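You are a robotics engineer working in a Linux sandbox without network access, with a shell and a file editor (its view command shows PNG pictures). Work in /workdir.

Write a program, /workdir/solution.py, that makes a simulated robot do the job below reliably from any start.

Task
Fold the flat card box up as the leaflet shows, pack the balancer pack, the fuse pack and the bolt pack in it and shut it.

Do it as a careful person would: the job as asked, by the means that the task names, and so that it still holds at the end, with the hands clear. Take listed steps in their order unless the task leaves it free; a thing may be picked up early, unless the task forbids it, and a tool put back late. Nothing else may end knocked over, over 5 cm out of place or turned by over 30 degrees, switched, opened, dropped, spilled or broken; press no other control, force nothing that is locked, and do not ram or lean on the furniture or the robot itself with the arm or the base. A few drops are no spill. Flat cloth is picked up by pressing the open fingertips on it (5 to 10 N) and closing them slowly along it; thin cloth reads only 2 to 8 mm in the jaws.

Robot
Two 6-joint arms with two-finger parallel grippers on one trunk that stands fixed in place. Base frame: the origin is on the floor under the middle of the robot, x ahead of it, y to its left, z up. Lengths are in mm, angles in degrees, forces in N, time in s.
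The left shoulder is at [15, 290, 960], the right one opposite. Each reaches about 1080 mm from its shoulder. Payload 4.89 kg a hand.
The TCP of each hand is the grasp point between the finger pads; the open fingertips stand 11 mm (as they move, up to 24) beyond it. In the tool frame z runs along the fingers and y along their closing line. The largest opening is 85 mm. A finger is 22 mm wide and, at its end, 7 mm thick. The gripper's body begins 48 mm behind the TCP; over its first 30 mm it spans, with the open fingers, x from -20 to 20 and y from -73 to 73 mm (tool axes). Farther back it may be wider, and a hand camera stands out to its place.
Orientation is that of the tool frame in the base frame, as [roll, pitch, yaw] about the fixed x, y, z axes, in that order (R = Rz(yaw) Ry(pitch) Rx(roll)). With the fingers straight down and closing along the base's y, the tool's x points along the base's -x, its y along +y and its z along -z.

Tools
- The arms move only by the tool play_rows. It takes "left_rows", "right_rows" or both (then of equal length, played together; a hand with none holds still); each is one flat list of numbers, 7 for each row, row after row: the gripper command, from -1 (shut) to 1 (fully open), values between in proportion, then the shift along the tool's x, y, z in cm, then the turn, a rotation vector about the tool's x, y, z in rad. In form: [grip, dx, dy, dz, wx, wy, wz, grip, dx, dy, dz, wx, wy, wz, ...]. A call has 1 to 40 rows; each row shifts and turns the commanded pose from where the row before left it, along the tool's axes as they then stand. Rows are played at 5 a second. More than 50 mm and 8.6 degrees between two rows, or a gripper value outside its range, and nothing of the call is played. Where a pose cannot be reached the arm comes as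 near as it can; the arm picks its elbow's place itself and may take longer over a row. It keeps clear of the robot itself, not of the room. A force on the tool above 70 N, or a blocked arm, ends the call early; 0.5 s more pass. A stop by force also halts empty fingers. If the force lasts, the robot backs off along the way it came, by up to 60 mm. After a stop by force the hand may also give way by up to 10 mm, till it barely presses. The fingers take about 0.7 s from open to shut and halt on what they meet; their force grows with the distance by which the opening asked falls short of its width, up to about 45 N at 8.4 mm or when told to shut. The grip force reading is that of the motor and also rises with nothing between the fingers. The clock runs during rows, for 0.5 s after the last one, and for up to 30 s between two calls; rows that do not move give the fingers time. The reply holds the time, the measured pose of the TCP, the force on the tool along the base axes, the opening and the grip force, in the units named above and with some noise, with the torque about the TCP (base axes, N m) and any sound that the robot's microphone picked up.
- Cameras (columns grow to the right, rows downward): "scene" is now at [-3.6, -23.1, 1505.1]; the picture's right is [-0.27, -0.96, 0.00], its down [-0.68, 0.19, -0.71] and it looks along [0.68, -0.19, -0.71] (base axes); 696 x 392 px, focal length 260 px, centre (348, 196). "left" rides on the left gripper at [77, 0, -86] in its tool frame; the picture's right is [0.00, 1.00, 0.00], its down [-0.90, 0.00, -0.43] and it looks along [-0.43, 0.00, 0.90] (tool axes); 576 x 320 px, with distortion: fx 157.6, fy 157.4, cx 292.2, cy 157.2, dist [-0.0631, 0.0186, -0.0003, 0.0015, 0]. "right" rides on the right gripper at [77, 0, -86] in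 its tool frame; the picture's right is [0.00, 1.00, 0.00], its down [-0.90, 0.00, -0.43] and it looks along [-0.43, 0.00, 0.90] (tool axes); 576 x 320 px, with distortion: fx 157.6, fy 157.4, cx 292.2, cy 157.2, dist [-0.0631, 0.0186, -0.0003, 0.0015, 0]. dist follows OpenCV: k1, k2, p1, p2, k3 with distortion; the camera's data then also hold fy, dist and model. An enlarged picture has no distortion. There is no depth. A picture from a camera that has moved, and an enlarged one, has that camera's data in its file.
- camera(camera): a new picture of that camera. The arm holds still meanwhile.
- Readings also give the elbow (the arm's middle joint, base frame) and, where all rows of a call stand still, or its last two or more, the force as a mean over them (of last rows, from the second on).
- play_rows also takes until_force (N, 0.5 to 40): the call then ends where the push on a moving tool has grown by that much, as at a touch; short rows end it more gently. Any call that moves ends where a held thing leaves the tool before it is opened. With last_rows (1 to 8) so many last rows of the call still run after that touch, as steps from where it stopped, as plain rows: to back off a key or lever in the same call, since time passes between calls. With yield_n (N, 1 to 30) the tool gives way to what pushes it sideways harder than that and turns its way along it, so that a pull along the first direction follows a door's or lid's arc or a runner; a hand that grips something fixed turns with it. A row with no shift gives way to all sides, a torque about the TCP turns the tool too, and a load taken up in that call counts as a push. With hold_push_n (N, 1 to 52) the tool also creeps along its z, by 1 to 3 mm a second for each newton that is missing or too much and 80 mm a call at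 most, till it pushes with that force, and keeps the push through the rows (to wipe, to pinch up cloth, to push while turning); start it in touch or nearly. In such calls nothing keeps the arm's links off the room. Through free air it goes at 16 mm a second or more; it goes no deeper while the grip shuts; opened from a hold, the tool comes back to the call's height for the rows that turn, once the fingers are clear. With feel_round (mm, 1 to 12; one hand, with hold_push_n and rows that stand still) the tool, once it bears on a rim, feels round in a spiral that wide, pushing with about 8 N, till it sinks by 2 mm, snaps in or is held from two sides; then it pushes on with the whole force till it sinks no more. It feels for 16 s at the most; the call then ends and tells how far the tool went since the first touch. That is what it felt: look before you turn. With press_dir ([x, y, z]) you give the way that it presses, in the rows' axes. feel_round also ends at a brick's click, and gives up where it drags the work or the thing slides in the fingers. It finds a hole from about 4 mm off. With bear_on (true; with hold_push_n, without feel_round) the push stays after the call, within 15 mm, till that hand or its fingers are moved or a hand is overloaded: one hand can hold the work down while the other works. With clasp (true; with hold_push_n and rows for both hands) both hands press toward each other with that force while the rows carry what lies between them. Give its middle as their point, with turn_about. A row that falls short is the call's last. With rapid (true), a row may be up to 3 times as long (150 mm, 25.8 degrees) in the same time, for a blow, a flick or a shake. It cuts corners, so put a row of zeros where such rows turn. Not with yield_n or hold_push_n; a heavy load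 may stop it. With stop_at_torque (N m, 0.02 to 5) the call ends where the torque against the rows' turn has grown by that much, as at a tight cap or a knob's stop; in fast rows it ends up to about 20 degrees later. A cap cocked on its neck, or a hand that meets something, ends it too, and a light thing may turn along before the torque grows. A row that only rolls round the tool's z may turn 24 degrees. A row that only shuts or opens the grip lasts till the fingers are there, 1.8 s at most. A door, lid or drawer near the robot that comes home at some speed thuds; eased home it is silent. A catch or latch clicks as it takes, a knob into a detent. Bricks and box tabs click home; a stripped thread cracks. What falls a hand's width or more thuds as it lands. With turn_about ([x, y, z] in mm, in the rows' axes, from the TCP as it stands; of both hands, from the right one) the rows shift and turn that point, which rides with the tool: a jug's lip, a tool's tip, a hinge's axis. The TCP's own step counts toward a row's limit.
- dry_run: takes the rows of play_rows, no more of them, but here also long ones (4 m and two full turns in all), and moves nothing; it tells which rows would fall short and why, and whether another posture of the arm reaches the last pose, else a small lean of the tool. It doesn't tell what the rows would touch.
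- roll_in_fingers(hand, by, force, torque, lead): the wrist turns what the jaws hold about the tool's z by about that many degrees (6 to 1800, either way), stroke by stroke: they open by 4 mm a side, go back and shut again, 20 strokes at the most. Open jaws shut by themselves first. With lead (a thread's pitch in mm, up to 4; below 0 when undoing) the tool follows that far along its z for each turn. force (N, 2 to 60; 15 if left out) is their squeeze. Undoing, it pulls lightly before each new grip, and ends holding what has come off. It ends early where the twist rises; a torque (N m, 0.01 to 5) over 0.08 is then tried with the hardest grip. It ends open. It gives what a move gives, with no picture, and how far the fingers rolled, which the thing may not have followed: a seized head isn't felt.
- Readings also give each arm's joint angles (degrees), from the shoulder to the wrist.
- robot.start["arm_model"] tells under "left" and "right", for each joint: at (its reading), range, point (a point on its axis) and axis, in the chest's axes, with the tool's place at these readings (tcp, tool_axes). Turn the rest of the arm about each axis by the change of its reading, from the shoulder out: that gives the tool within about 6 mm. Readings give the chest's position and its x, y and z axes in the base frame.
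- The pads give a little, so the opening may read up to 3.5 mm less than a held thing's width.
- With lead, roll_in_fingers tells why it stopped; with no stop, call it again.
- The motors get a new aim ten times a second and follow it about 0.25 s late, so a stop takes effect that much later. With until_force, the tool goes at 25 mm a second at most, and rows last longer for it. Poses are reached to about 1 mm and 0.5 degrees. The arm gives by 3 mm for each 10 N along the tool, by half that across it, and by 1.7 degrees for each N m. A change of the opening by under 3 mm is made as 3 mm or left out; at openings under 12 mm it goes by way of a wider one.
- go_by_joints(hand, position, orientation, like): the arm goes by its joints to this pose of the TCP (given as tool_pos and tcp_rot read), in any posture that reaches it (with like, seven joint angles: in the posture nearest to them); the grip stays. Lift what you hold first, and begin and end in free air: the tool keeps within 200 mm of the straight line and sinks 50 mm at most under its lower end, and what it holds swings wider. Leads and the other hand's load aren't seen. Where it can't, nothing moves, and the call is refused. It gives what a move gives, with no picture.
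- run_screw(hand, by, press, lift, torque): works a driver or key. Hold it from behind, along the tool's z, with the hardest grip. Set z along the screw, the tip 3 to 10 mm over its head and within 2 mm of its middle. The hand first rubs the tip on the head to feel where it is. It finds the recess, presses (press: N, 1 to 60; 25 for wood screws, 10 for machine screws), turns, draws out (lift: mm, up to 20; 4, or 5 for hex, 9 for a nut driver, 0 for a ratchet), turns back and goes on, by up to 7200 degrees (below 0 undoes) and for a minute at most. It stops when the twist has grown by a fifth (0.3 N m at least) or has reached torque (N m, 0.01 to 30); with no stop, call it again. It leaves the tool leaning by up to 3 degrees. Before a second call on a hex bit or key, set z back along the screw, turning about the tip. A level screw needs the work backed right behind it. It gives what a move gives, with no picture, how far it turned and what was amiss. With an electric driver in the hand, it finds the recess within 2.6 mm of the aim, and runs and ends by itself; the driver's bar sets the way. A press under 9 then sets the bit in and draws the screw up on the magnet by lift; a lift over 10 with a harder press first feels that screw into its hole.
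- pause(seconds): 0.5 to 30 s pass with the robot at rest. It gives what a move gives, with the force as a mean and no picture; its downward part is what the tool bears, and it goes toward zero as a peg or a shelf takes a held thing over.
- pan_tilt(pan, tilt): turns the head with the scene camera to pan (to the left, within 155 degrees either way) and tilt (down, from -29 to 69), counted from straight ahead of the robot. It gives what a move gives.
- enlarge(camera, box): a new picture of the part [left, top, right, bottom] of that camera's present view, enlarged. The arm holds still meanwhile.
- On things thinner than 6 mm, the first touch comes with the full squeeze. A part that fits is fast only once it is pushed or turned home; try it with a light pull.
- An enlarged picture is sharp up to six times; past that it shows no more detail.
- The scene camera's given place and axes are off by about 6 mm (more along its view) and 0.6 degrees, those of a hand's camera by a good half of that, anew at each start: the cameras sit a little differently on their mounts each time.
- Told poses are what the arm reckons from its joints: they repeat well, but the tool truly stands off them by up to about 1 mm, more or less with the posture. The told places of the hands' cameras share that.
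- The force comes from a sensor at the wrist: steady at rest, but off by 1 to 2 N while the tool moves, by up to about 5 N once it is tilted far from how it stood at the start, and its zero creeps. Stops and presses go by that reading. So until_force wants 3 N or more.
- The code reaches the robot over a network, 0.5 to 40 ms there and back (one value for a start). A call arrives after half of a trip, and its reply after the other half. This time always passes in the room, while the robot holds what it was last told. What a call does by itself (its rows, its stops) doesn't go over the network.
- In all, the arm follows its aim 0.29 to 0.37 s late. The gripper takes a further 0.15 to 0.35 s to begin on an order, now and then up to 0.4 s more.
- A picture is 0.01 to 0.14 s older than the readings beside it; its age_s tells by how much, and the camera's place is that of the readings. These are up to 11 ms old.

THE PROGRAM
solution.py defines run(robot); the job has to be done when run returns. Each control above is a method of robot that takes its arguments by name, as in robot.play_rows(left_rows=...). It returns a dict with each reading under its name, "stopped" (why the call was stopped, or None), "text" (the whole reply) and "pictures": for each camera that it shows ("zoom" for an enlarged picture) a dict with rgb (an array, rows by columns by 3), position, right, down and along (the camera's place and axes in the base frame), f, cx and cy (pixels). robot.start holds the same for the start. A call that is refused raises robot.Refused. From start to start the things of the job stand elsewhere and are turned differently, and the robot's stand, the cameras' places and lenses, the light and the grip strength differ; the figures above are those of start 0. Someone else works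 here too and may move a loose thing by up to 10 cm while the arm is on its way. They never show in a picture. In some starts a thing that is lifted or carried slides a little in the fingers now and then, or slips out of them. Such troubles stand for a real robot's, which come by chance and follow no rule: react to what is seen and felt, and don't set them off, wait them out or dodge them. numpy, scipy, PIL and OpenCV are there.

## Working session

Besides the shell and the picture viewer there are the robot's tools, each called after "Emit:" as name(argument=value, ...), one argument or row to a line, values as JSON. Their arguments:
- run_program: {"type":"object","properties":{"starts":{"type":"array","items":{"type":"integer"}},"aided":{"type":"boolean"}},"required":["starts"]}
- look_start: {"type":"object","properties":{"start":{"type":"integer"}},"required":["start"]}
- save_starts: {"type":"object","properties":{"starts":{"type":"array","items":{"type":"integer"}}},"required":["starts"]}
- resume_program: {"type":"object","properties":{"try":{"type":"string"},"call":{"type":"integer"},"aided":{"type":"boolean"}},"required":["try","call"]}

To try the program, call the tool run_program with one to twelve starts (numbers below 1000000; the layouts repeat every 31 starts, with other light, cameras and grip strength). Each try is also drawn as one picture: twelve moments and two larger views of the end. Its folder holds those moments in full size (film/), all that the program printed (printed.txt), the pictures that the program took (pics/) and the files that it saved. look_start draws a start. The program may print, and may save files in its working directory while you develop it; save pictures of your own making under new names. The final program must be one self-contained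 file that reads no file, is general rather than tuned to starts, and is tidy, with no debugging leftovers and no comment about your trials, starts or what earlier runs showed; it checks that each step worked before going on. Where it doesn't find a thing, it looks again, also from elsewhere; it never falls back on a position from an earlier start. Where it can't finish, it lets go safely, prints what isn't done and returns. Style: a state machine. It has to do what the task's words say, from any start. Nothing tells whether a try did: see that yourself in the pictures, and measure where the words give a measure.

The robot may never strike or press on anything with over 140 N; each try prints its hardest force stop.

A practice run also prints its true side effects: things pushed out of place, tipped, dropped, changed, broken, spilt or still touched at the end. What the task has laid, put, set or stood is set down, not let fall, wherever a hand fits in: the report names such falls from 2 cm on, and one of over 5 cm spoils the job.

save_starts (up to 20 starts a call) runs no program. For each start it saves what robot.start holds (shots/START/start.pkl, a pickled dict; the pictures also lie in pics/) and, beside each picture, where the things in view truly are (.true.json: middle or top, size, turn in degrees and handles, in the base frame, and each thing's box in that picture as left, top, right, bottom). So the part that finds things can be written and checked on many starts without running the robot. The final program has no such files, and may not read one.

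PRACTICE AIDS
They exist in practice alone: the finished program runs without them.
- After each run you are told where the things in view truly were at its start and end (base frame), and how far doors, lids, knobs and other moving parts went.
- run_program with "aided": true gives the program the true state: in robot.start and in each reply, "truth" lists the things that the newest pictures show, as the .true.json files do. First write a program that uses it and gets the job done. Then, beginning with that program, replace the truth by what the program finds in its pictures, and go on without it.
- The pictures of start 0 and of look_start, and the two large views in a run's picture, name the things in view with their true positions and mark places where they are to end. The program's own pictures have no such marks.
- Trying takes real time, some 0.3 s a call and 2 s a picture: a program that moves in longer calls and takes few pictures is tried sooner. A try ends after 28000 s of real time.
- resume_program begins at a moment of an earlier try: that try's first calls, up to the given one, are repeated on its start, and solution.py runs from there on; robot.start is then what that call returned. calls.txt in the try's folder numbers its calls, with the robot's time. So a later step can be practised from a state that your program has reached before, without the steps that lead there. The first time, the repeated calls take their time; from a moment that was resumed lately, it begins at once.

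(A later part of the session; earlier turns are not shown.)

```bash
cd /workdir && ls && wc -l src/*.py && cat src/1_base.py
```

```text
__pycache__
build.sh
dev
fk.sh
mont.py
ortho.py
pics
pr.sh
res.py
runs
shots
solution.py
src
start0
v
  268 src/1_base.py
  145 src/2_model.py
  286 src/3_vision.py
  147 src/4_table.py
  759 src/5_job.py
 1605 total
"""Folds the flat card box, packs the three packs in it and shuts it.

Lengths are in mm, angles in degrees, forces in N. The box's own frame has its origin on the
table under the middle of the floor, x toward the robot (once the box is laid out), y toward
the lid and z up.
"""
import math
from collections import Counter, namedtuple
from itertools import islice

import cv2
import numpy as np
from scipy.spatial import ConvexHull
from scipy.spatial.transform import Rotation
from scipy.stats import siegelslopes

X, Y, Z = np.eye(3)


class Trouble(Exception):
    """A step did not work out."""


class Slipped(Trouble):
    """What a hand carried has left it."""


# ---------------------------------------------------------------- geometry

def vec(*values):
    return np.array(values, float)


def unit(v):
    return np.asarray(v, float) / np.linalg.norm(v)


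def sin_cos(angle):
    return math.sin(math.radians(angle)), math.cos(math.radians(angle))


def wrap(angle, period=360):
    return (angle + period / 2) % period - period / 2


def turn(axis, angle):
    x, y, z = unit(axis)
    s, c = sin_cos(angle)
    K = np.array([[0, -z, y], [z, 0, -x], [-y, x, 0]])
    return np.eye(3) + s * K + (1 - c) * K @ K


def tool_axes(along, camera):
    """Orientation with the fingers along one direction and the camera toward another."""
    z = unit(along)
    x = unit(camera - z * (camera @ z))
    return np.c_[x, np.cross(z, x), z]


def leaning(toward_y, toward_x=0, roll=0):
    """Fingers down with the camera toward x, then rolled, and the hand's body leant over."""
    return turn(Y, toward_x) @ turn(X, -toward_y) @ turn(Z, roll) @ tool_axes(-Z, X)


# ---------------------------------------------------------------- the arms

Pose = namedtuple("Pose", "p R grip")

FULL_GRIP = 85
PAD_HALF_WIDTH = 11
PAD_THICKNESS = 6.5
FINGER_FLARE = 28            # how steeply a finger's back spreads from its tip
STRETCH_LIMIT = 803          # shoulder to first wrist joint; the straight arm has 817
ROLL_LIMIT = 166


def tip_reach(grip):
    """How far the fingertips stand beyond the TCP."""
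    return math.sqrt(57.5 ** 2 - (grip / 2 - 5.6) ** 2) - 33.2


def lowest_tip(R, grip=0):
    """The point of the fingertips that meets a level top first, in tool axes."""
    corners = np.array([(x * PAD_HALF_WIDTH, y * (grip / 2 + PAD_THICKNESS), tip_reach(grip))
                        for x in (-1, 1) for y in (-1, 1)])
    height = corners @ R[2]
    return corners[height < height.min() + 0.5].mean(0)


def finger_points(grip):
    """Points along the outer edges of both fingers, in tool axes."""
    tip, half = tip_reach(grip), grip / 2
    lines = [[(11, half + 6.5, tip), (11, half + 6.5, tip - 36)],
             [(11, half, tip), (11, half, tip - 36)],
             [(7, half + 12.5, tip - 7), (7, half + 30, tip - 44), (6, 62, -65)],
             [(19.5, half + 8, tip - 44), (19.5, 20, -90)]]
    quarter = np.concatenate([np.linspace(a, b, 19) for line in lines for a, b in zip(line, line[1:])])
    return np.concatenate([quarter * (x, y, 1) for x in (-1, 1) for y in (-1, 1)])


def hand_points(grip):
    """The fingers, the palm, the wrist, the camera and the box opposite it, in tool axes."""
    rings = [(radius * c, radius * s, z) for radius, z in ((38, -100), (38, -135), (42, -170), (60, -205), (60, -280))
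             for s, c in map(sin_cos, range(0, 360, 20))]
    blocks = [(x, y, z) for x in (*range(-57, -35, 6), *range(42, 103, 6)) for y in (-17, 0, 17) for z in (-123, -81)]
    return np.concatenate([finger_points(grip), rings, blocks])


class Hand:
    """One arm: its readings, where it is aimed and what it can reach."""

    def __init__(self, name, reply):
        self.name = name
        self.side = 1 if name == "left" else -1
        self.shoulder = vec(60, 420 * self.side, 960)
        self.bearing = None
        self.loaded = False
        self.read(reply)
        self.aim = Pose(self.p, self.R, min(self.width, FULL_GRIP))

    def read(self, reply):
        self.p = vec(*reply[self.name + "_tool_pos"])
        self.R = Rotation.from_euler("xyz", reply[self.name + "_tcp_rot"], degrees=True).as_matrix()
        self.force = vec(*reply[self.name + "_ft_force"])
        self.width = reply[self.name + "_gripper_width"]

    def sync(self):
        self.aim = Pose(self.p, self.R, self.aim.grip)

    def shifted(self, shift):
        return self.aim._replace(p=self.aim.p + shift)

    def gripping(self, grip):
        return self.aim._replace(grip=grip)

    def posture(self, p, R):
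        """The arm's stretch and the last joint's roll at a pose."""
        wrist = p - 242 * R[:, 2] - self.shoulder
        swing = math.atan2(wrist[1], wrist[0]) + self.side * math.asin(134 / max(134, math.hypot(*wrist[:2])))
        s, c = math.sin(swing), math.cos(swing)
        ahead = R[0, 2] * c + R[1, 2] * s
        link = unit((-R[2, 2] * c, -R[2, 2] * s, ahead))
        joint = wrist - 100 * link
        stretch = math.hypot(joint[0] * c + joint[1] * s, joint[2])
        return stretch, math.degrees(math.atan2(link @ R[:, 1], -link @ R[:, 0]))

    def reaches(self, pose):
        stretch, roll = self.posture(pose.p, pose.R)
        return stretch < STRETCH_LIMIT + 5 and abs(roll) < ROLL_LIMIT

    def lean_to_reach(self, tip, R, axis):
        """R, turned about the axis as far as it takes to get the fingertips to a point."""
        for angle in range(45):
            leant = turn(axis, angle) @ R
            if self.posture(tip - tip_reach(0) * leant[:, 2], leant)[0] < STRETCH_LIMIT - 5:
                return leant
        raise Trouble(f"the {self.name} hand does not reach the box")

    def sweep(self, start, goal, count=12):
        """Poses along a line; the hand rolls the way round that its last joint allows."""
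        def split(R):
            axis = np.cross(-Z, R[:, 2])
            tilt = axis * math.acos(min(1, -R[2, 2])) / max(np.linalg.norm(axis), 1e-9)
            camera = Rotation.from_rotvec(-tilt).apply(R[:, 0])
            return tilt, math.degrees(math.atan2(camera[1], camera[0]))

        (tilt0, roll0), (tilt1, roll1) = split(start.R), split(goal.R)
        joint = self.posture(start.p, start.R)[1] - self.posture(goal.p, goal.R)[1]
        roll = joint + wrap(roll1 - roll0 - joint)
        tilt1 = turn(Z, -roll) @ tilt1
        return [Pose(start.p + (goal.p - start.p) * t,
                     turn(Z, roll * t) @ Rotation.from_rotvec(tilt0 + (tilt1 - tilt0) * t).as_matrix()
                     @ leaning(0, 0, roll0), goal.grip) for t in np.linspace(0, 1, count + 1)[1:]]


def steps_between(start, goal, step, twist):
    angle = np.degrees(Rotation.from_matrix(start.R.T @ goal.R).magnitude())
    return max(1, math.ceil(max(np.linalg.norm(goal.p - start.p) / step, angle / twist)))


def subdivide(start, way, step, twist):
    poses = []
    for goal in way:
        count = steps_between(start, goal, step, twist)
        spin = Rotation.from_matrix(start.R.T @ goal.R).as_rotvec()
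        poses += [Pose(start.p + (goal.p - start.p) * t, start.R @ Rotation.from_rotvec(spin * t).as_matrix(),
                       goal.grip) for t in np.linspace(0, 1, count + 1)[1:]]
        start = goal
    return poses


class Arms:
    """Turns ways through poses into rows and keeps the hands' readings up to date."""

    def __init__(self, robot):
        self.robot = robot
        self.left, self.right = self.hands = Hand("left", robot.start), Hand("right", robot.start)
        self.clicks = 0

    def play(self, paths, **options):
        """One call of play_rows; gives the reason if it was stopped."""
        for hand, path in paths.items():
            rows = []
            for pose in path:
                rows += [2 * pose.grip / FULL_GRIP - 1, *(hand.aim.R.T @ (pose.p - hand.aim.p) / 10),
                         *Rotation.from_matrix(hand.aim.R.T @ pose.R).as_rotvec()]
                hand.aim = pose
            options[hand.name + "_rows"] = [float(value) for value in rows]
        reply = self.robot.play_rows(**options)
        self.clicks += str(reply.get("heard", "")).count("click")
        for hand in self.hands:
            hand.read(reply)
            if reply["stopped"] or hand not in paths:
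                hand.sync()
        if "left the tool" in (reply["stopped"] or "") and any(hand.loaded for hand in paths):
            raise Slipped(reply["stopped"])
        return reply["stopped"]

    def move(self, ways, step=40, twist=8, still=0):
        """Takes each hand through its poses, then rests there for so many rows."""
        for _ in range(4):
            paths = {hand: subdivide(hand.aim, way, step, twist) for hand, way in ways.items()}
            length = max(map(len, paths.values())) + still
            paths = {hand: path + path[-1:] * (length - len(path)) for hand, path in paths.items()}
            for first in range(0, length, 40):
                stopped = self.play({hand: path[first:first + 40] for hand, path in paths.items()})
                if stopped:
                    break
            else:
                return
            if "left the tool" not in stopped:
                break
            misses = sum(np.linalg.norm([pose.p - hand.p for pose in path[first:first + 40]], axis=1)
                         for hand, path in paths.items())
            ways = {hand: path[first + int(np.argmin(misses)):] for hand, path in paths.items()}
            still = 0
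        raise Trouble(stopped)

    def feel(self, hand, pose, force, step=2):
        """Goes slowly toward a pose; tells whether it touched something on the way."""
        return bool(self.play({hand: subdivide(hand.aim, [pose], step, 8)[:40]}, until_force=force))

    def travel(self, goals, height):
        """Takes hands up to a height, across, and down to their goals."""
        ways = {}
        for hand, goal in goals.items():
            start, end = (pose._replace(p=vec(*pose.p[:2], max(pose.p[2], height))) for pose in (hand.aim, goal))
            ways[hand] = [start, *hand.sweep(start, end, steps_between(start, end, 45, 7.5)), goal]
        self.move(ways, step=46, still=2)
        for hand, goal in goals.items():
            hand.sync()
            if np.linalg.norm(hand.p - goal.p) > 15:
                raise Trouble(f"the {hand.name} hand fell short of its goal")

    def bear(self, hand, force, place):
        """Presses straight down and keeps on pressing while the other hand works."""
        hand.bearing = place
        self.play({hand: [hand.aim] * 3}, hold_push_n=force, bear_on=True, press_dir=list(map(float, -hand.aim.R[2])))
        hand.sync()
        if hand.force[2] < force / 3:
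            raise Trouble(f"the {hand.name} hand found nothing to hold down")

    def lift(self, hand, by):
        """Goes straight up, off whatever the hand presses on."""
        hand.sync()
        hand.bearing = None
        self.move({hand: [hand.shifted(Z * by)]}, step=25, still=2)
        hand.sync()
```

```bash
cd /workdir && cat src/2_model.py src/3_vision.py
```

```text
# ---------------------------------------------------------------- the box and the packs

HALF_CARD = 1.5
SIDE_X, EAR_Y, FRONT_Y, BACK_Y, LID_Y, FLAP_Y, WING_X = 91.4, 70.7, -74.1, 74.2, 129.2, 267.1, 87
RIM = 58                     # height of the rolled front wall


class Panel:
    """A piece of the flat blank. Its outline begins and ends on the crease to its parent."""

    def __init__(self, parent, outline, mirror=(1, 1)):
        self.parent = parent
        self.outline = np.array([(x * mirror[0], y * mirror[1], HALF_CARD) for x, y in outline])
        self.hinge = (self.outline[0] + self.outline[-1]) / 2
        self.along = np.abs(unit(self.outline[0] - self.outline[-1]))
        across = np.cross(Z, self.along)
        self.out = across * np.sign(across @ (self.outline.mean(0) - self.hinge))
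        self.axis = np.cross(self.out, Z)
        self.length = ((self.outline - self.hinge) @ self.out).max()
        self.bounds = ConvexHull(self.outline[:, :2]).equations

    def beyond(self, points):
        """How far points of the flat blank's plane lie outside the outline."""
        return (points[:, :2] @ self.bounds[:, :2].T + self.bounds[:, 2]).max(1)


def mirrored(half):
    return half + [(-x, y) for x, y in reversed(half)]


def lay_out_panels():
    panels = {
        "floor": Panel(None, mirrored([(SIDE_X, FRONT_Y), (SIDE_X, BACK_Y)])),
        "front wall": Panel("floor", mirrored([(93, FRONT_Y), (93, -129.1)])),
        "wall top": Panel("front wall", mirrored([(88.5, -129.1), (88.5, -136.1)])),
        "inner wall": Panel("wall top", mirrored([(88.5, -136.1), (86, -190), (69, -190), (69, -193),
                                                  (33, -193), (33, -190)])),
        "back wall": Panel("floor", mirrored([(92.2, BACK_Y), (92.2, LID_Y)])),
        "lid": Panel("back wall", mirrored([(WING_X, LID_Y), (WING_X, FLAP_Y)])),
        "flap": Panel("lid", mirrored([(82, FLAP_Y), (70, 313)])),
    }
    side = [(SIDE_X, -EAR_Y), (146.4, -EAR_Y), (146.4, EAR_Y), (SIDE_X, EAR_Y)]
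    ear = [(95, EAR_Y), (95, 130.7), (135, 130.7), (145, 110.7), (145, EAR_Y)]
    wing = [(WING_X, 133), (103, 140.5), (116.3, 153.6), (125.5, 168.7), (134, 186), (134, 243), (WING_X, 260)]
    for sign, where in ((1, "near"), (-1, "far")):
        panels[f"{where} side"] = Panel("floor", side, (sign, 1))
        panels[f"{where} back ear"] = Panel(f"{where} side", ear, (sign, 1))
        panels[f"{where} front ear"] = Panel(f"{where} side", ear, (sign, -1))
        panels[f"{where} wing"] = Panel("lid", wing, (sign, 1))
    return panels


PANELS = lay_out_panels()


class Thing:
    """Something that rests on the table: the middle of its foot and its turn."""

    def __init__(self, origin, yaw):
        self.origin, self.yaw = np.array(origin, float), yaw

    @property
    def axes(self):
        return turn(Z, self.yaw)

    def to_base(self, points):
        return self.origin + np.asarray(points, float) @ self.axes.T

    def to_own(self, points):
        return (points - self.origin) @ self.axes

    def corners(self):
        return np.concatenate(self.shapes())


class Box(Thing):
    """The box with the angle of each crease: 0 is flat and 90 is folded."""

    def __init__(self, origin, yaw, angles=None):
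        super().__init__(origin, yaw)
        self.angles = dict(angles or dict.fromkeys(PANELS, 0.0))

    def placed(self, origin, yaw):
        return Box(origin, yaw, self.angles)

    def bent(self, angles):
        return Box(self.origin, self.yaw, {**self.angles, **angles})

    def frames(self):
        """For each panel, the turn and shift that take the flat blank's points to the base frame."""
        frames = {"floor": (self.axes, self.origin)}
        for name, panel in PANELS.items():
            if panel.parent:
                R, shift = frames[panel.parent]
                fold = turn(panel.axis, self.angles[name])
                frames[name] = R @ fold, shift + R @ (panel.hinge - fold @ panel.hinge)
        return frames

    def shapes(self):
        return [PANELS[name].outline @ R.T + shift for name, (R, shift) in self.frames().items()]

    def clearance(self, points):
        """About how near the nearest of these points comes to the card."""
        gaps = []
        for name, (R, shift) in self.frames().items():
            flat = (points - shift) @ R
            gaps.append(np.maximum(PANELS[name].beyond(flat), np.abs(flat[:, 2] - HALF_CARD) - HALF_CARD).min())
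        return min(gaps)

    def pose(self, point, R, tool_point, grip=0):
        """The pose that puts a point of the tool on a point of the box; R is in the box's axes."""
        return Pose(self.to_base(point - R @ tool_point), self.axes @ R, grip)

    def touching(self, name, out, along, R, gap=0, grip=0, finger=0):
        """The pose at which the fingers (or one of them) lie against a panel's outer face."""
        panel, (fold, shift) = PANELS[name], self.frames()[name]
        axes, hinge, R = fold @ np.c_[panel.out, panel.along, -Z], fold @ panel.hinge + shift, self.axes @ R
        points = finger_points(grip)
        points = points[points[:, 1] * finger >= 0]
        p = hinge + axes @ vec(out, along, 0) - R @ vec(0, finger * grip / 2, tip_reach(grip))
        local = (p + points @ R.T - hinge) @ axes
        half_width = ((panel.outline - panel.hinge) @ panel.along).max() + HALF_CARD
        facing = (local[:, 0] < panel.length) & (np.abs(local[:, 1]) < half_width)
        return Pose(p + axes[:, 2] * (HALF_CARD + gap - local[facing, 2].min()), R, grip)


PACK_SIZES = {"balancer": (72, 46, 18), "fuse": (56, 34, 17), "bolt": (60, 36, 17)}
PACK_COLOURS = {"balancer": ["blue"], "fuse": ["yellow"], "bolt": ["white", "cream", "buff"]}


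class Pack(Thing):
    """A pack, with its size along its own x, y and z as it lies."""

    def __init__(self, name, origin, yaw, size=None):
        super().__init__(origin, yaw)
        self.name, self.size = name, size or PACK_SIZES[name]

    def placed(self, origin, yaw):
        return Pack(self.name, origin, yaw, self.size)

    def shapes(self):
        cube = np.array([(x, y, z) for x in (-0.5, 0, 0.5) for y in (-0.5, 0, 0.5) for z in (0, 1)])
        return [self.to_base(cube * self.size)]


# ---------------------------------------------------------------- pictures

class Camera:
    """A camera, with how far it sits off its told place (shift and turn, in its own axes)."""

    def __init__(self, robot, name, hand=None):
        self.robot, self.name, self.hand = robot, name, hand
        self.error = np.zeros(6)
        self.spread = vec(3, 3, 4, 0.4, 0.4, 0.4) * (1 if hand else 2)
        self.table_warmth = -0.18
        self.remember(robot.start["pictures"][name])

    def remember(self, picture):
        self.whole = picture
        self.held_at = self.hand and (self.hand.p, self.hand.R)

    def overview(self):
        self.remember(self.robot.camera(camera=self.name)["pictures"][self.name])
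        return View(self, self.whole)

    def look_at(self, points, margin):
        """An enlarged picture of these points and a margin round them."""
        points = np.concatenate([points + vec(x, y, 0) * margin for x in (-1, 1) for y in (-1, 1)])
        if self.hand:
            p, R = self.held_at
            points = p + (points - self.hand.p) @ self.hand.R @ R.T
        whole = View(self, self.whole)
        pixels, size = whole.project(points), vec(*whole.rgb.shape[1::-1])
        low = np.clip(pixels.min(0), 0, size - 40)
        box = [float(value) for value in (*low, *np.clip(pixels.max(0), low + 40, size))]
        return View(self, self.robot.enlarge(camera=self.name, box=box)["pictures"]["zoom"])


class View:
    """A picture together with the geometry of its camera."""

    def __init__(self, camera, picture):
        self.camera, self.picture = camera, picture
        self.rgb = cv2.GaussianBlur(np.asarray(picture["rgb"], np.float32), (0, 0), 0.7)
        self.f = picture["f"]
        self.correct()

    def learn_table_colour(self, points):
        """Takes the table's colour from those of these points on it that show."""
        rgb = self.colours(self.project(points)[None])[0]
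        warmth = np.log((rgb[:, 0] + 4) / (rgb[:, 2] + 4))[rgb.max(1) > 70]
        if (warmth < 0.1).sum() > 30:
            self.camera.table_warmth = np.median(warmth[warmth < 0.1])

    def correct(self):
        told = np.c_[self.picture["right"], self.picture["down"], self.picture["along"]]
        self.position = self.picture["position"] + told @ self.camera.error[:3]
        self.axes = told @ Rotation.from_rotvec(np.radians(self.camera.error[3:])).as_matrix()

    def project(self, points):
        local = (points - self.position) @ self.axes
        centre = vec(self.picture["cx"], self.picture["cy"]) - 0.5
        return centre + self.f * local[..., :2] / np.maximum(local[..., 2:], 1)

    def colours(self, pixels):
        """The colours at a two-dimensional array of pixels; black outside the picture."""
        return cv2.remap(self.rgb, np.clip(pixels, -9, 9999).astype(np.float32), None, cv2.INTER_LINEAR)

    def kinds(self, rgb):
        """Which of these colours belong to the table, the card and each pack; light off the card tints white."""
        red, green, blue = np.moveaxis(np.log(rgb + 4), -1, 0)
        warm, yellow = red - blue - self.camera.table_warmth, green - (red + blue) / 2
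        dim, lit, glare = rgb.max(-1) > 26, rgb.max(-1) > 62, rgb.min(-1) > 238
        return {"sure": lit & ~glare,
                "table": lit & (warm > -0.25) & (warm < 0.11),
                "card": dim & (warm > 0.55) & (red - green < 0.55) & (yellow < 0.33),
                "blue": dim & (warm < -0.45),
                "yellow": dim & (yellow > 0.34),
                "white": lit & (warm > 0.11) & (warm < 0.52) | glare,
                "cream": lit & (warm > 0.11) & (warm < 0.68) | glare,
                "buff": lit & (warm > 0.11) & (warm < 0.85) | glare}


class Grid:
    """Square cells on the table's top; rows run along x and columns along y."""

    def __init__(self, low, high, z, cell):
        self.low, self.z, self.cell = vec(*low[:2]), z, cell
        x, y = np.meshgrid(np.arange(low[0], high[0], cell), np.arange(low[1], high[1], cell), indexing="ij")
        self.points = np.stack([x, y, np.full(x.shape, z)], -1)
        self.shape = x.shape

    def cells(self, points):
        index = np.clip(np.rint((points[..., :2] - self.low) / self.cell), 0, np.subtract(self.shape, 1)).astype(int)
        return index[..., 0], index[..., 1]

    def cover(self, shapes, eye=None):
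        """The cells under convex shapes, or those that the shapes hide from an eye."""
        mask = np.zeros(self.shape, np.uint8)
        for shape in shapes:
            if eye is not None:
                shape = eye + (shape - eye) * (self.z - eye[2]) / np.minimum(shape[:, 2:] - eye[2], -10)
            corners = np.rint((shape[:, 1::-1] - self.low[::-1]) / self.cell * 16).astype(np.int32)
            cv2.fillConvexPoly(mask, cv2.convexHull(corners), 1, shift=4)
        return mask > 0

    def distance(self, mask):
        """Each cell's distance from the nearest marked one."""
        return cv2.distanceTransform((~mask).astype(np.uint8), cv2.DIST_L2, 5).clip(0, 1e4) * self.cell


def match(view, thing, kind, reach, yaws, cell):
    """Slides and turns a thing's silhouette over the picture; gives the best score (to 1) and place."""
    radius = 1.3 * np.linalg.norm(thing.corners() - thing.origin, axis=1).max() + 20
    grid = Grid(thing.origin[:2] - radius - reach, thing.origin[:2] + radius + reach, thing.origin[2], cell)
    patch = Grid(thing.origin - radius, thing.origin + radius, thing.origin[2], cell)
    kinds = view.kinds(view.colours(view.project(grid.points)))
    speck, lettering = (np.ones((2 * round(size / cell) + 1,) * 2, np.uint8) for size in (1.2, 3))
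    own = cv2.morphologyEx(kinds[kind].astype(np.uint8), cv2.MORPH_OPEN, speck)
    own = cv2.morphologyEx(own, cv2.MORPH_CLOSE, lettering)
    within = np.where(own, 1, -1.0 * kinds["sure"]).astype(np.float32)
    around = np.where(own, -1, np.where(kinds["table"] | kinds["card"], 1, 0.4)).astype(np.float32)
    best = (-1, thing)
    for yaw in yaws:
        inside = patch.cover(thing.placed(thing.origin, yaw).shapes(), view.position)
        ring = (patch.distance(inside) < 6 + 1.5 * cell) & ~inside
        scores = sum(cv2.matchTemplate(evidence, (weight * part / part.sum()).astype(np.float32), cv2.TM_CCORR)
                     for evidence, part, weight in ((within, inside, 0.6), (around, ring, 0.4)))
        _, score, _, (column, row) = cv2.minMaxLoc(scores)
        if score > best[0]:
            best = score, thing.placed(thing.origin + vec(*(vec(row, column) * cell - reach), 0), yaw)
    return best


def find_pack(view, guess, reach, least=0.58):
    """Looks for a pack within reach of a guess, lying on any of its faces; None if it isn't there."""
    length, width, height = PACK_SIZES[guess.name]
    best = least, None
    for size, doubt in (((length, width, height), 0), ((length, height, width), 0.07), ((width, height, length), 0.07)):
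        for colour in PACK_COLOURS[guess.name]:
            _, pack = match(view, Pack(guess.name, guess.origin, 0, size), colour, reach, range(0, 180, 10), 3)
            score, pack = match(view, pack, colour, 10, pack.yaw + np.arange(-9, 10, 1.5), 1)
            if score - doubt > best[0]:
                best = score - doubt, pack
            if best[0] > 0.82:
                return best[1]
    return best[1]


# ---------------------------------------------------------------- fitting the box's edges

NAMES = list(PANELS)


def sample_outlines():
    """Points along all outlines: place, outward direction, panel, and crease (0 on a cut edge)."""
    samples = []
    for index, panel in enumerate(PANELS.values()):
        following = np.roll(panel.outline, -1, axis=0)
        winding = np.sign(np.cross(panel.outline, following)[:, 2].sum())
        for a, b in zip(panel.outline, following):
            count = int(np.linalg.norm(b - a) / 5)
            for point in np.linspace(a, b, 2 * count + 1)[1::2]:
                creases = [number for number, other in enumerate(PANELS.values())
                           if other.parent and abs((point - other.hinge) @ other.out) < 0.5
                           and np.linalg.norm(point - other.hinge) < np.linalg.norm(other.outline[0] - other.hinge)]
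                samples.append((point, winding * np.cross(unit(b - a), Z), index, max(creases, default=0)))
    return [np.array(column) for column in zip(*samples)]


def hangs_on(name, ancestor):
    return name == ancestor or bool(name) and hangs_on(PANELS[name].parent, ancestor)


EDGE_POINT, EDGE_OUT, EDGE_PANEL, EDGE_CREASE = sample_outlines()
MOVED_BY = {ancestor: np.array([hangs_on(name, ancestor) for name in NAMES])[EDGE_PANEL] for ancestor in NAMES}


class Edges:
    """The edges of a box that a view should show, and how strong the picture's edges are beside them."""

    def __init__(self, view, box, search):
        frames = box.frames()
        R, shift = (np.array(part)[EDGE_PANEL] for part in zip(*frames.values()))
        middle = np.einsum("nij,nj->ni", R, EDGE_POINT) + shift
        out, normal = np.einsum("nij,nj->ni", R, EDGE_OUT), R[:, :, 2]
        sight = view.position - middle
        distance = np.linalg.norm(sight, axis=1)
        facing = (sight * normal).sum(1) / distance
        to_face = normal * np.sign(facing)[:, None] * HALF_CARD
        to_face = np.where(EDGE_CREASE[:, None] > 0, 0.8 * (to_face + out * HALF_CARD), to_face)
        folded = np.array([box.angles[name] for name in NAMES])[EDGE_CREASE] > 45
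        shown = ((EDGE_CREASE == 0) | folded & (facing < -0.25)) & ~self.hidden(view, frames, middle + to_face)
        cut_shown = (EDGE_CREASE == 0) & ((sight * out).sum(1) > 0)

        pixel = view.project(middle + to_face)
        shown &= ((pixel > 4) & (pixel < vec(*view.rgb.shape[1::-1]) - 5)).all(1)
        slope = np.stack([view.project(middle + to_face + axis) - pixel for axis in (X, Y, Z)], -1)
        across = np.einsum("nij,nj->ni", slope, np.cross(normal, out))[:, ::-1] * (1, -1)
        across /= np.maximum(np.linalg.norm(across, axis=1, keepdims=True), 1e-9)
        scale = np.maximum(view.f / distance, 1.0)
        behind = np.where(cut_shown[:, None], view.project(middle - to_face), pixel)

        self.offsets = np.arange(-search, search + 0.1, 0.5)
        lanes = (across * scale[:, None])[:, None] * np.arange(-search - 1, search + 1.1, 0.5)[:, None]
        strips = [view.colours(line[:, None] + lanes) for line in (pixel, behind)]
        tones = [np.log(strip + 12) for strip in strips]
        strength = sum(np.tanh(np.linalg.norm(tone[:, 3:-1] - tone[:, 1:-3], axis=2) / 0.3) for tone in tones) / 2
        kinds = view.kinds(strips[0])
        near_card = cv2.dilate(kinds["card"].astype(np.uint8), np.ones((1, 25), np.uint8))
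        self.index = np.flatnonzero(shown & ((kinds["card"] | kinds["table"]).mean(1) > 0.2))
        self.strength = (strength * near_card[:, 2:-2])[self.index]
        self.points = middle[self.index]
        self.gradient = (np.einsum("ni,nij->nj", across, slope) / scale[:, None])[self.index]

    @staticmethod
    def hidden(view, frames, points):
        hidden = np.zeros(len(points), bool)
        for number, (name, (R, shift)) in enumerate(frames.items()):
            eye, flat = (view.position - shift) @ R - Z * HALF_CARD, (points - shift) @ R - Z * HALF_CARD
            behind = np.flatnonzero((flat[:, 2] * np.sign(eye[2]) < -2) & (EDGE_PANEL != number))
            hit = eye + (flat[behind] - eye) * eye[2] / (eye[2] - flat[behind, 2:])
            hidden[behind] |= PANELS[name].beyond(hit) < 2
        return hidden

    def misses(self, window):
        """For each point, how far off the likeliest edge lies, and its strength."""
        best = (self.strength * np.exp(-0.5 * (self.offsets / window) ** 2)).argmax(1)
        near = np.abs(self.offsets - self.offsets[best][:, None]) <= 1
        weight = near * self.strength ** 3 + 1e-9 * near
        return (weight @ self.offsets) / weight.sum(1), self.strength[np.arange(len(best)), best]

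    def support(self, name="floor"):
        """How well the picture bears out a panel and all that hangs on it, from 0 to 1."""
        found = self.strength[MOVED_BY[name][self.index]][:, np.abs(self.offsets) <= 1]
        return np.minimum(found.max(1, initial=0) / 0.4, 1).sum() / (len(found) + 4)


def scan_angle(views, box, name, low, high):
    """Tries a crease through a range of angles and keeps the one that the pictures bear out best."""
    def merit(angle):
        support = sum(Edges(view, box.bent({name: angle}), 5).support(name) for view in views) / len(views)
        return support - 0.002 * abs(angle - box.angles[name])

    box.angles[name] = float(max(np.arange(low, high, 130 / (PANELS[name].length + 10)), key=merit))


def fit_box(views, box, loose=(), windows=(6, 4, 2.5, 1.5, 1.5), calibrate=False, height_spread=0.01):
    """Fits the box's place and folded creases, and if asked the cameras' errors, to the pictures' edges."""
    creases = [name for name in NAMES if box.angles[name] or name in loose]
    cameras = list(dict.fromkeys(view.camera for view in views)) if calibrate else []
    spread = np.concatenate([[30, 30, height_spread, 10], [10 if name in loose else 1 for name in creases],
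                             *[camera.spread for camera in cameras]])
    moved = np.concatenate([np.zeros(4 + len(creases)), *[camera.error for camera in cameras]])
    for window in windows:
        frames, rows, misses, weights = box.frames(), [], [], []
        for view in views:
            edges = Edges(view, box, max(5, 2 * window))

            def swing(axis, pivot):
                return np.radians((np.cross(axis, edges.points - pivot) * edges.gradient).sum(1))

            columns = [*edges.gradient.T, swing(Z, box.origin)]
            for name in creases:
                R, shift = frames[name]
                columns.append(swing(R @ PANELS[name].axis, R @ PANELS[name].hinge + shift) * MOVED_BY[name][edges.index])
            for camera in cameras:
                own = -float(camera is view.camera)
                columns += [own * edges.gradient @ axis for axis in view.axes.T]
                columns += [own * swing(axis, view.position) for axis in view.axes.T]
            miss, strength = edges.misses(window)
            rows.append(np.transpose(columns))
            misses.append(miss)
            weights.append(np.clip(strength / 0.4 - 0.3, 0, 1))
        rows, misses, weights = map(np.concatenate, (rows, misses, weights))
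        step = np.zeros(len(spread))
        for tolerance in (window, window / 2, window / 3, window / 3):
            weight = weights / (1 + ((misses - rows @ step) / max(tolerance, 0.7)) ** 2)
            step = np.linalg.solve((rows.T * weight) @ rows + np.diag(spread ** -2.0),
                                   (rows.T * weight) @ misses - moved / spread ** 2)
        moved += step
        box.origin, box.yaw = box.origin + step[:3], box.yaw + step[3]
        for name, change in zip(creases, step[4:]):
            box.angles[name] += change
        for camera, change in zip(cameras, step[4 + len(creases):].reshape(-1, 6)):
            camera.error = camera.error + change
        for view in views:
            view.correct()
    return min(Edges(view, box, 5).support() for view in views)
```

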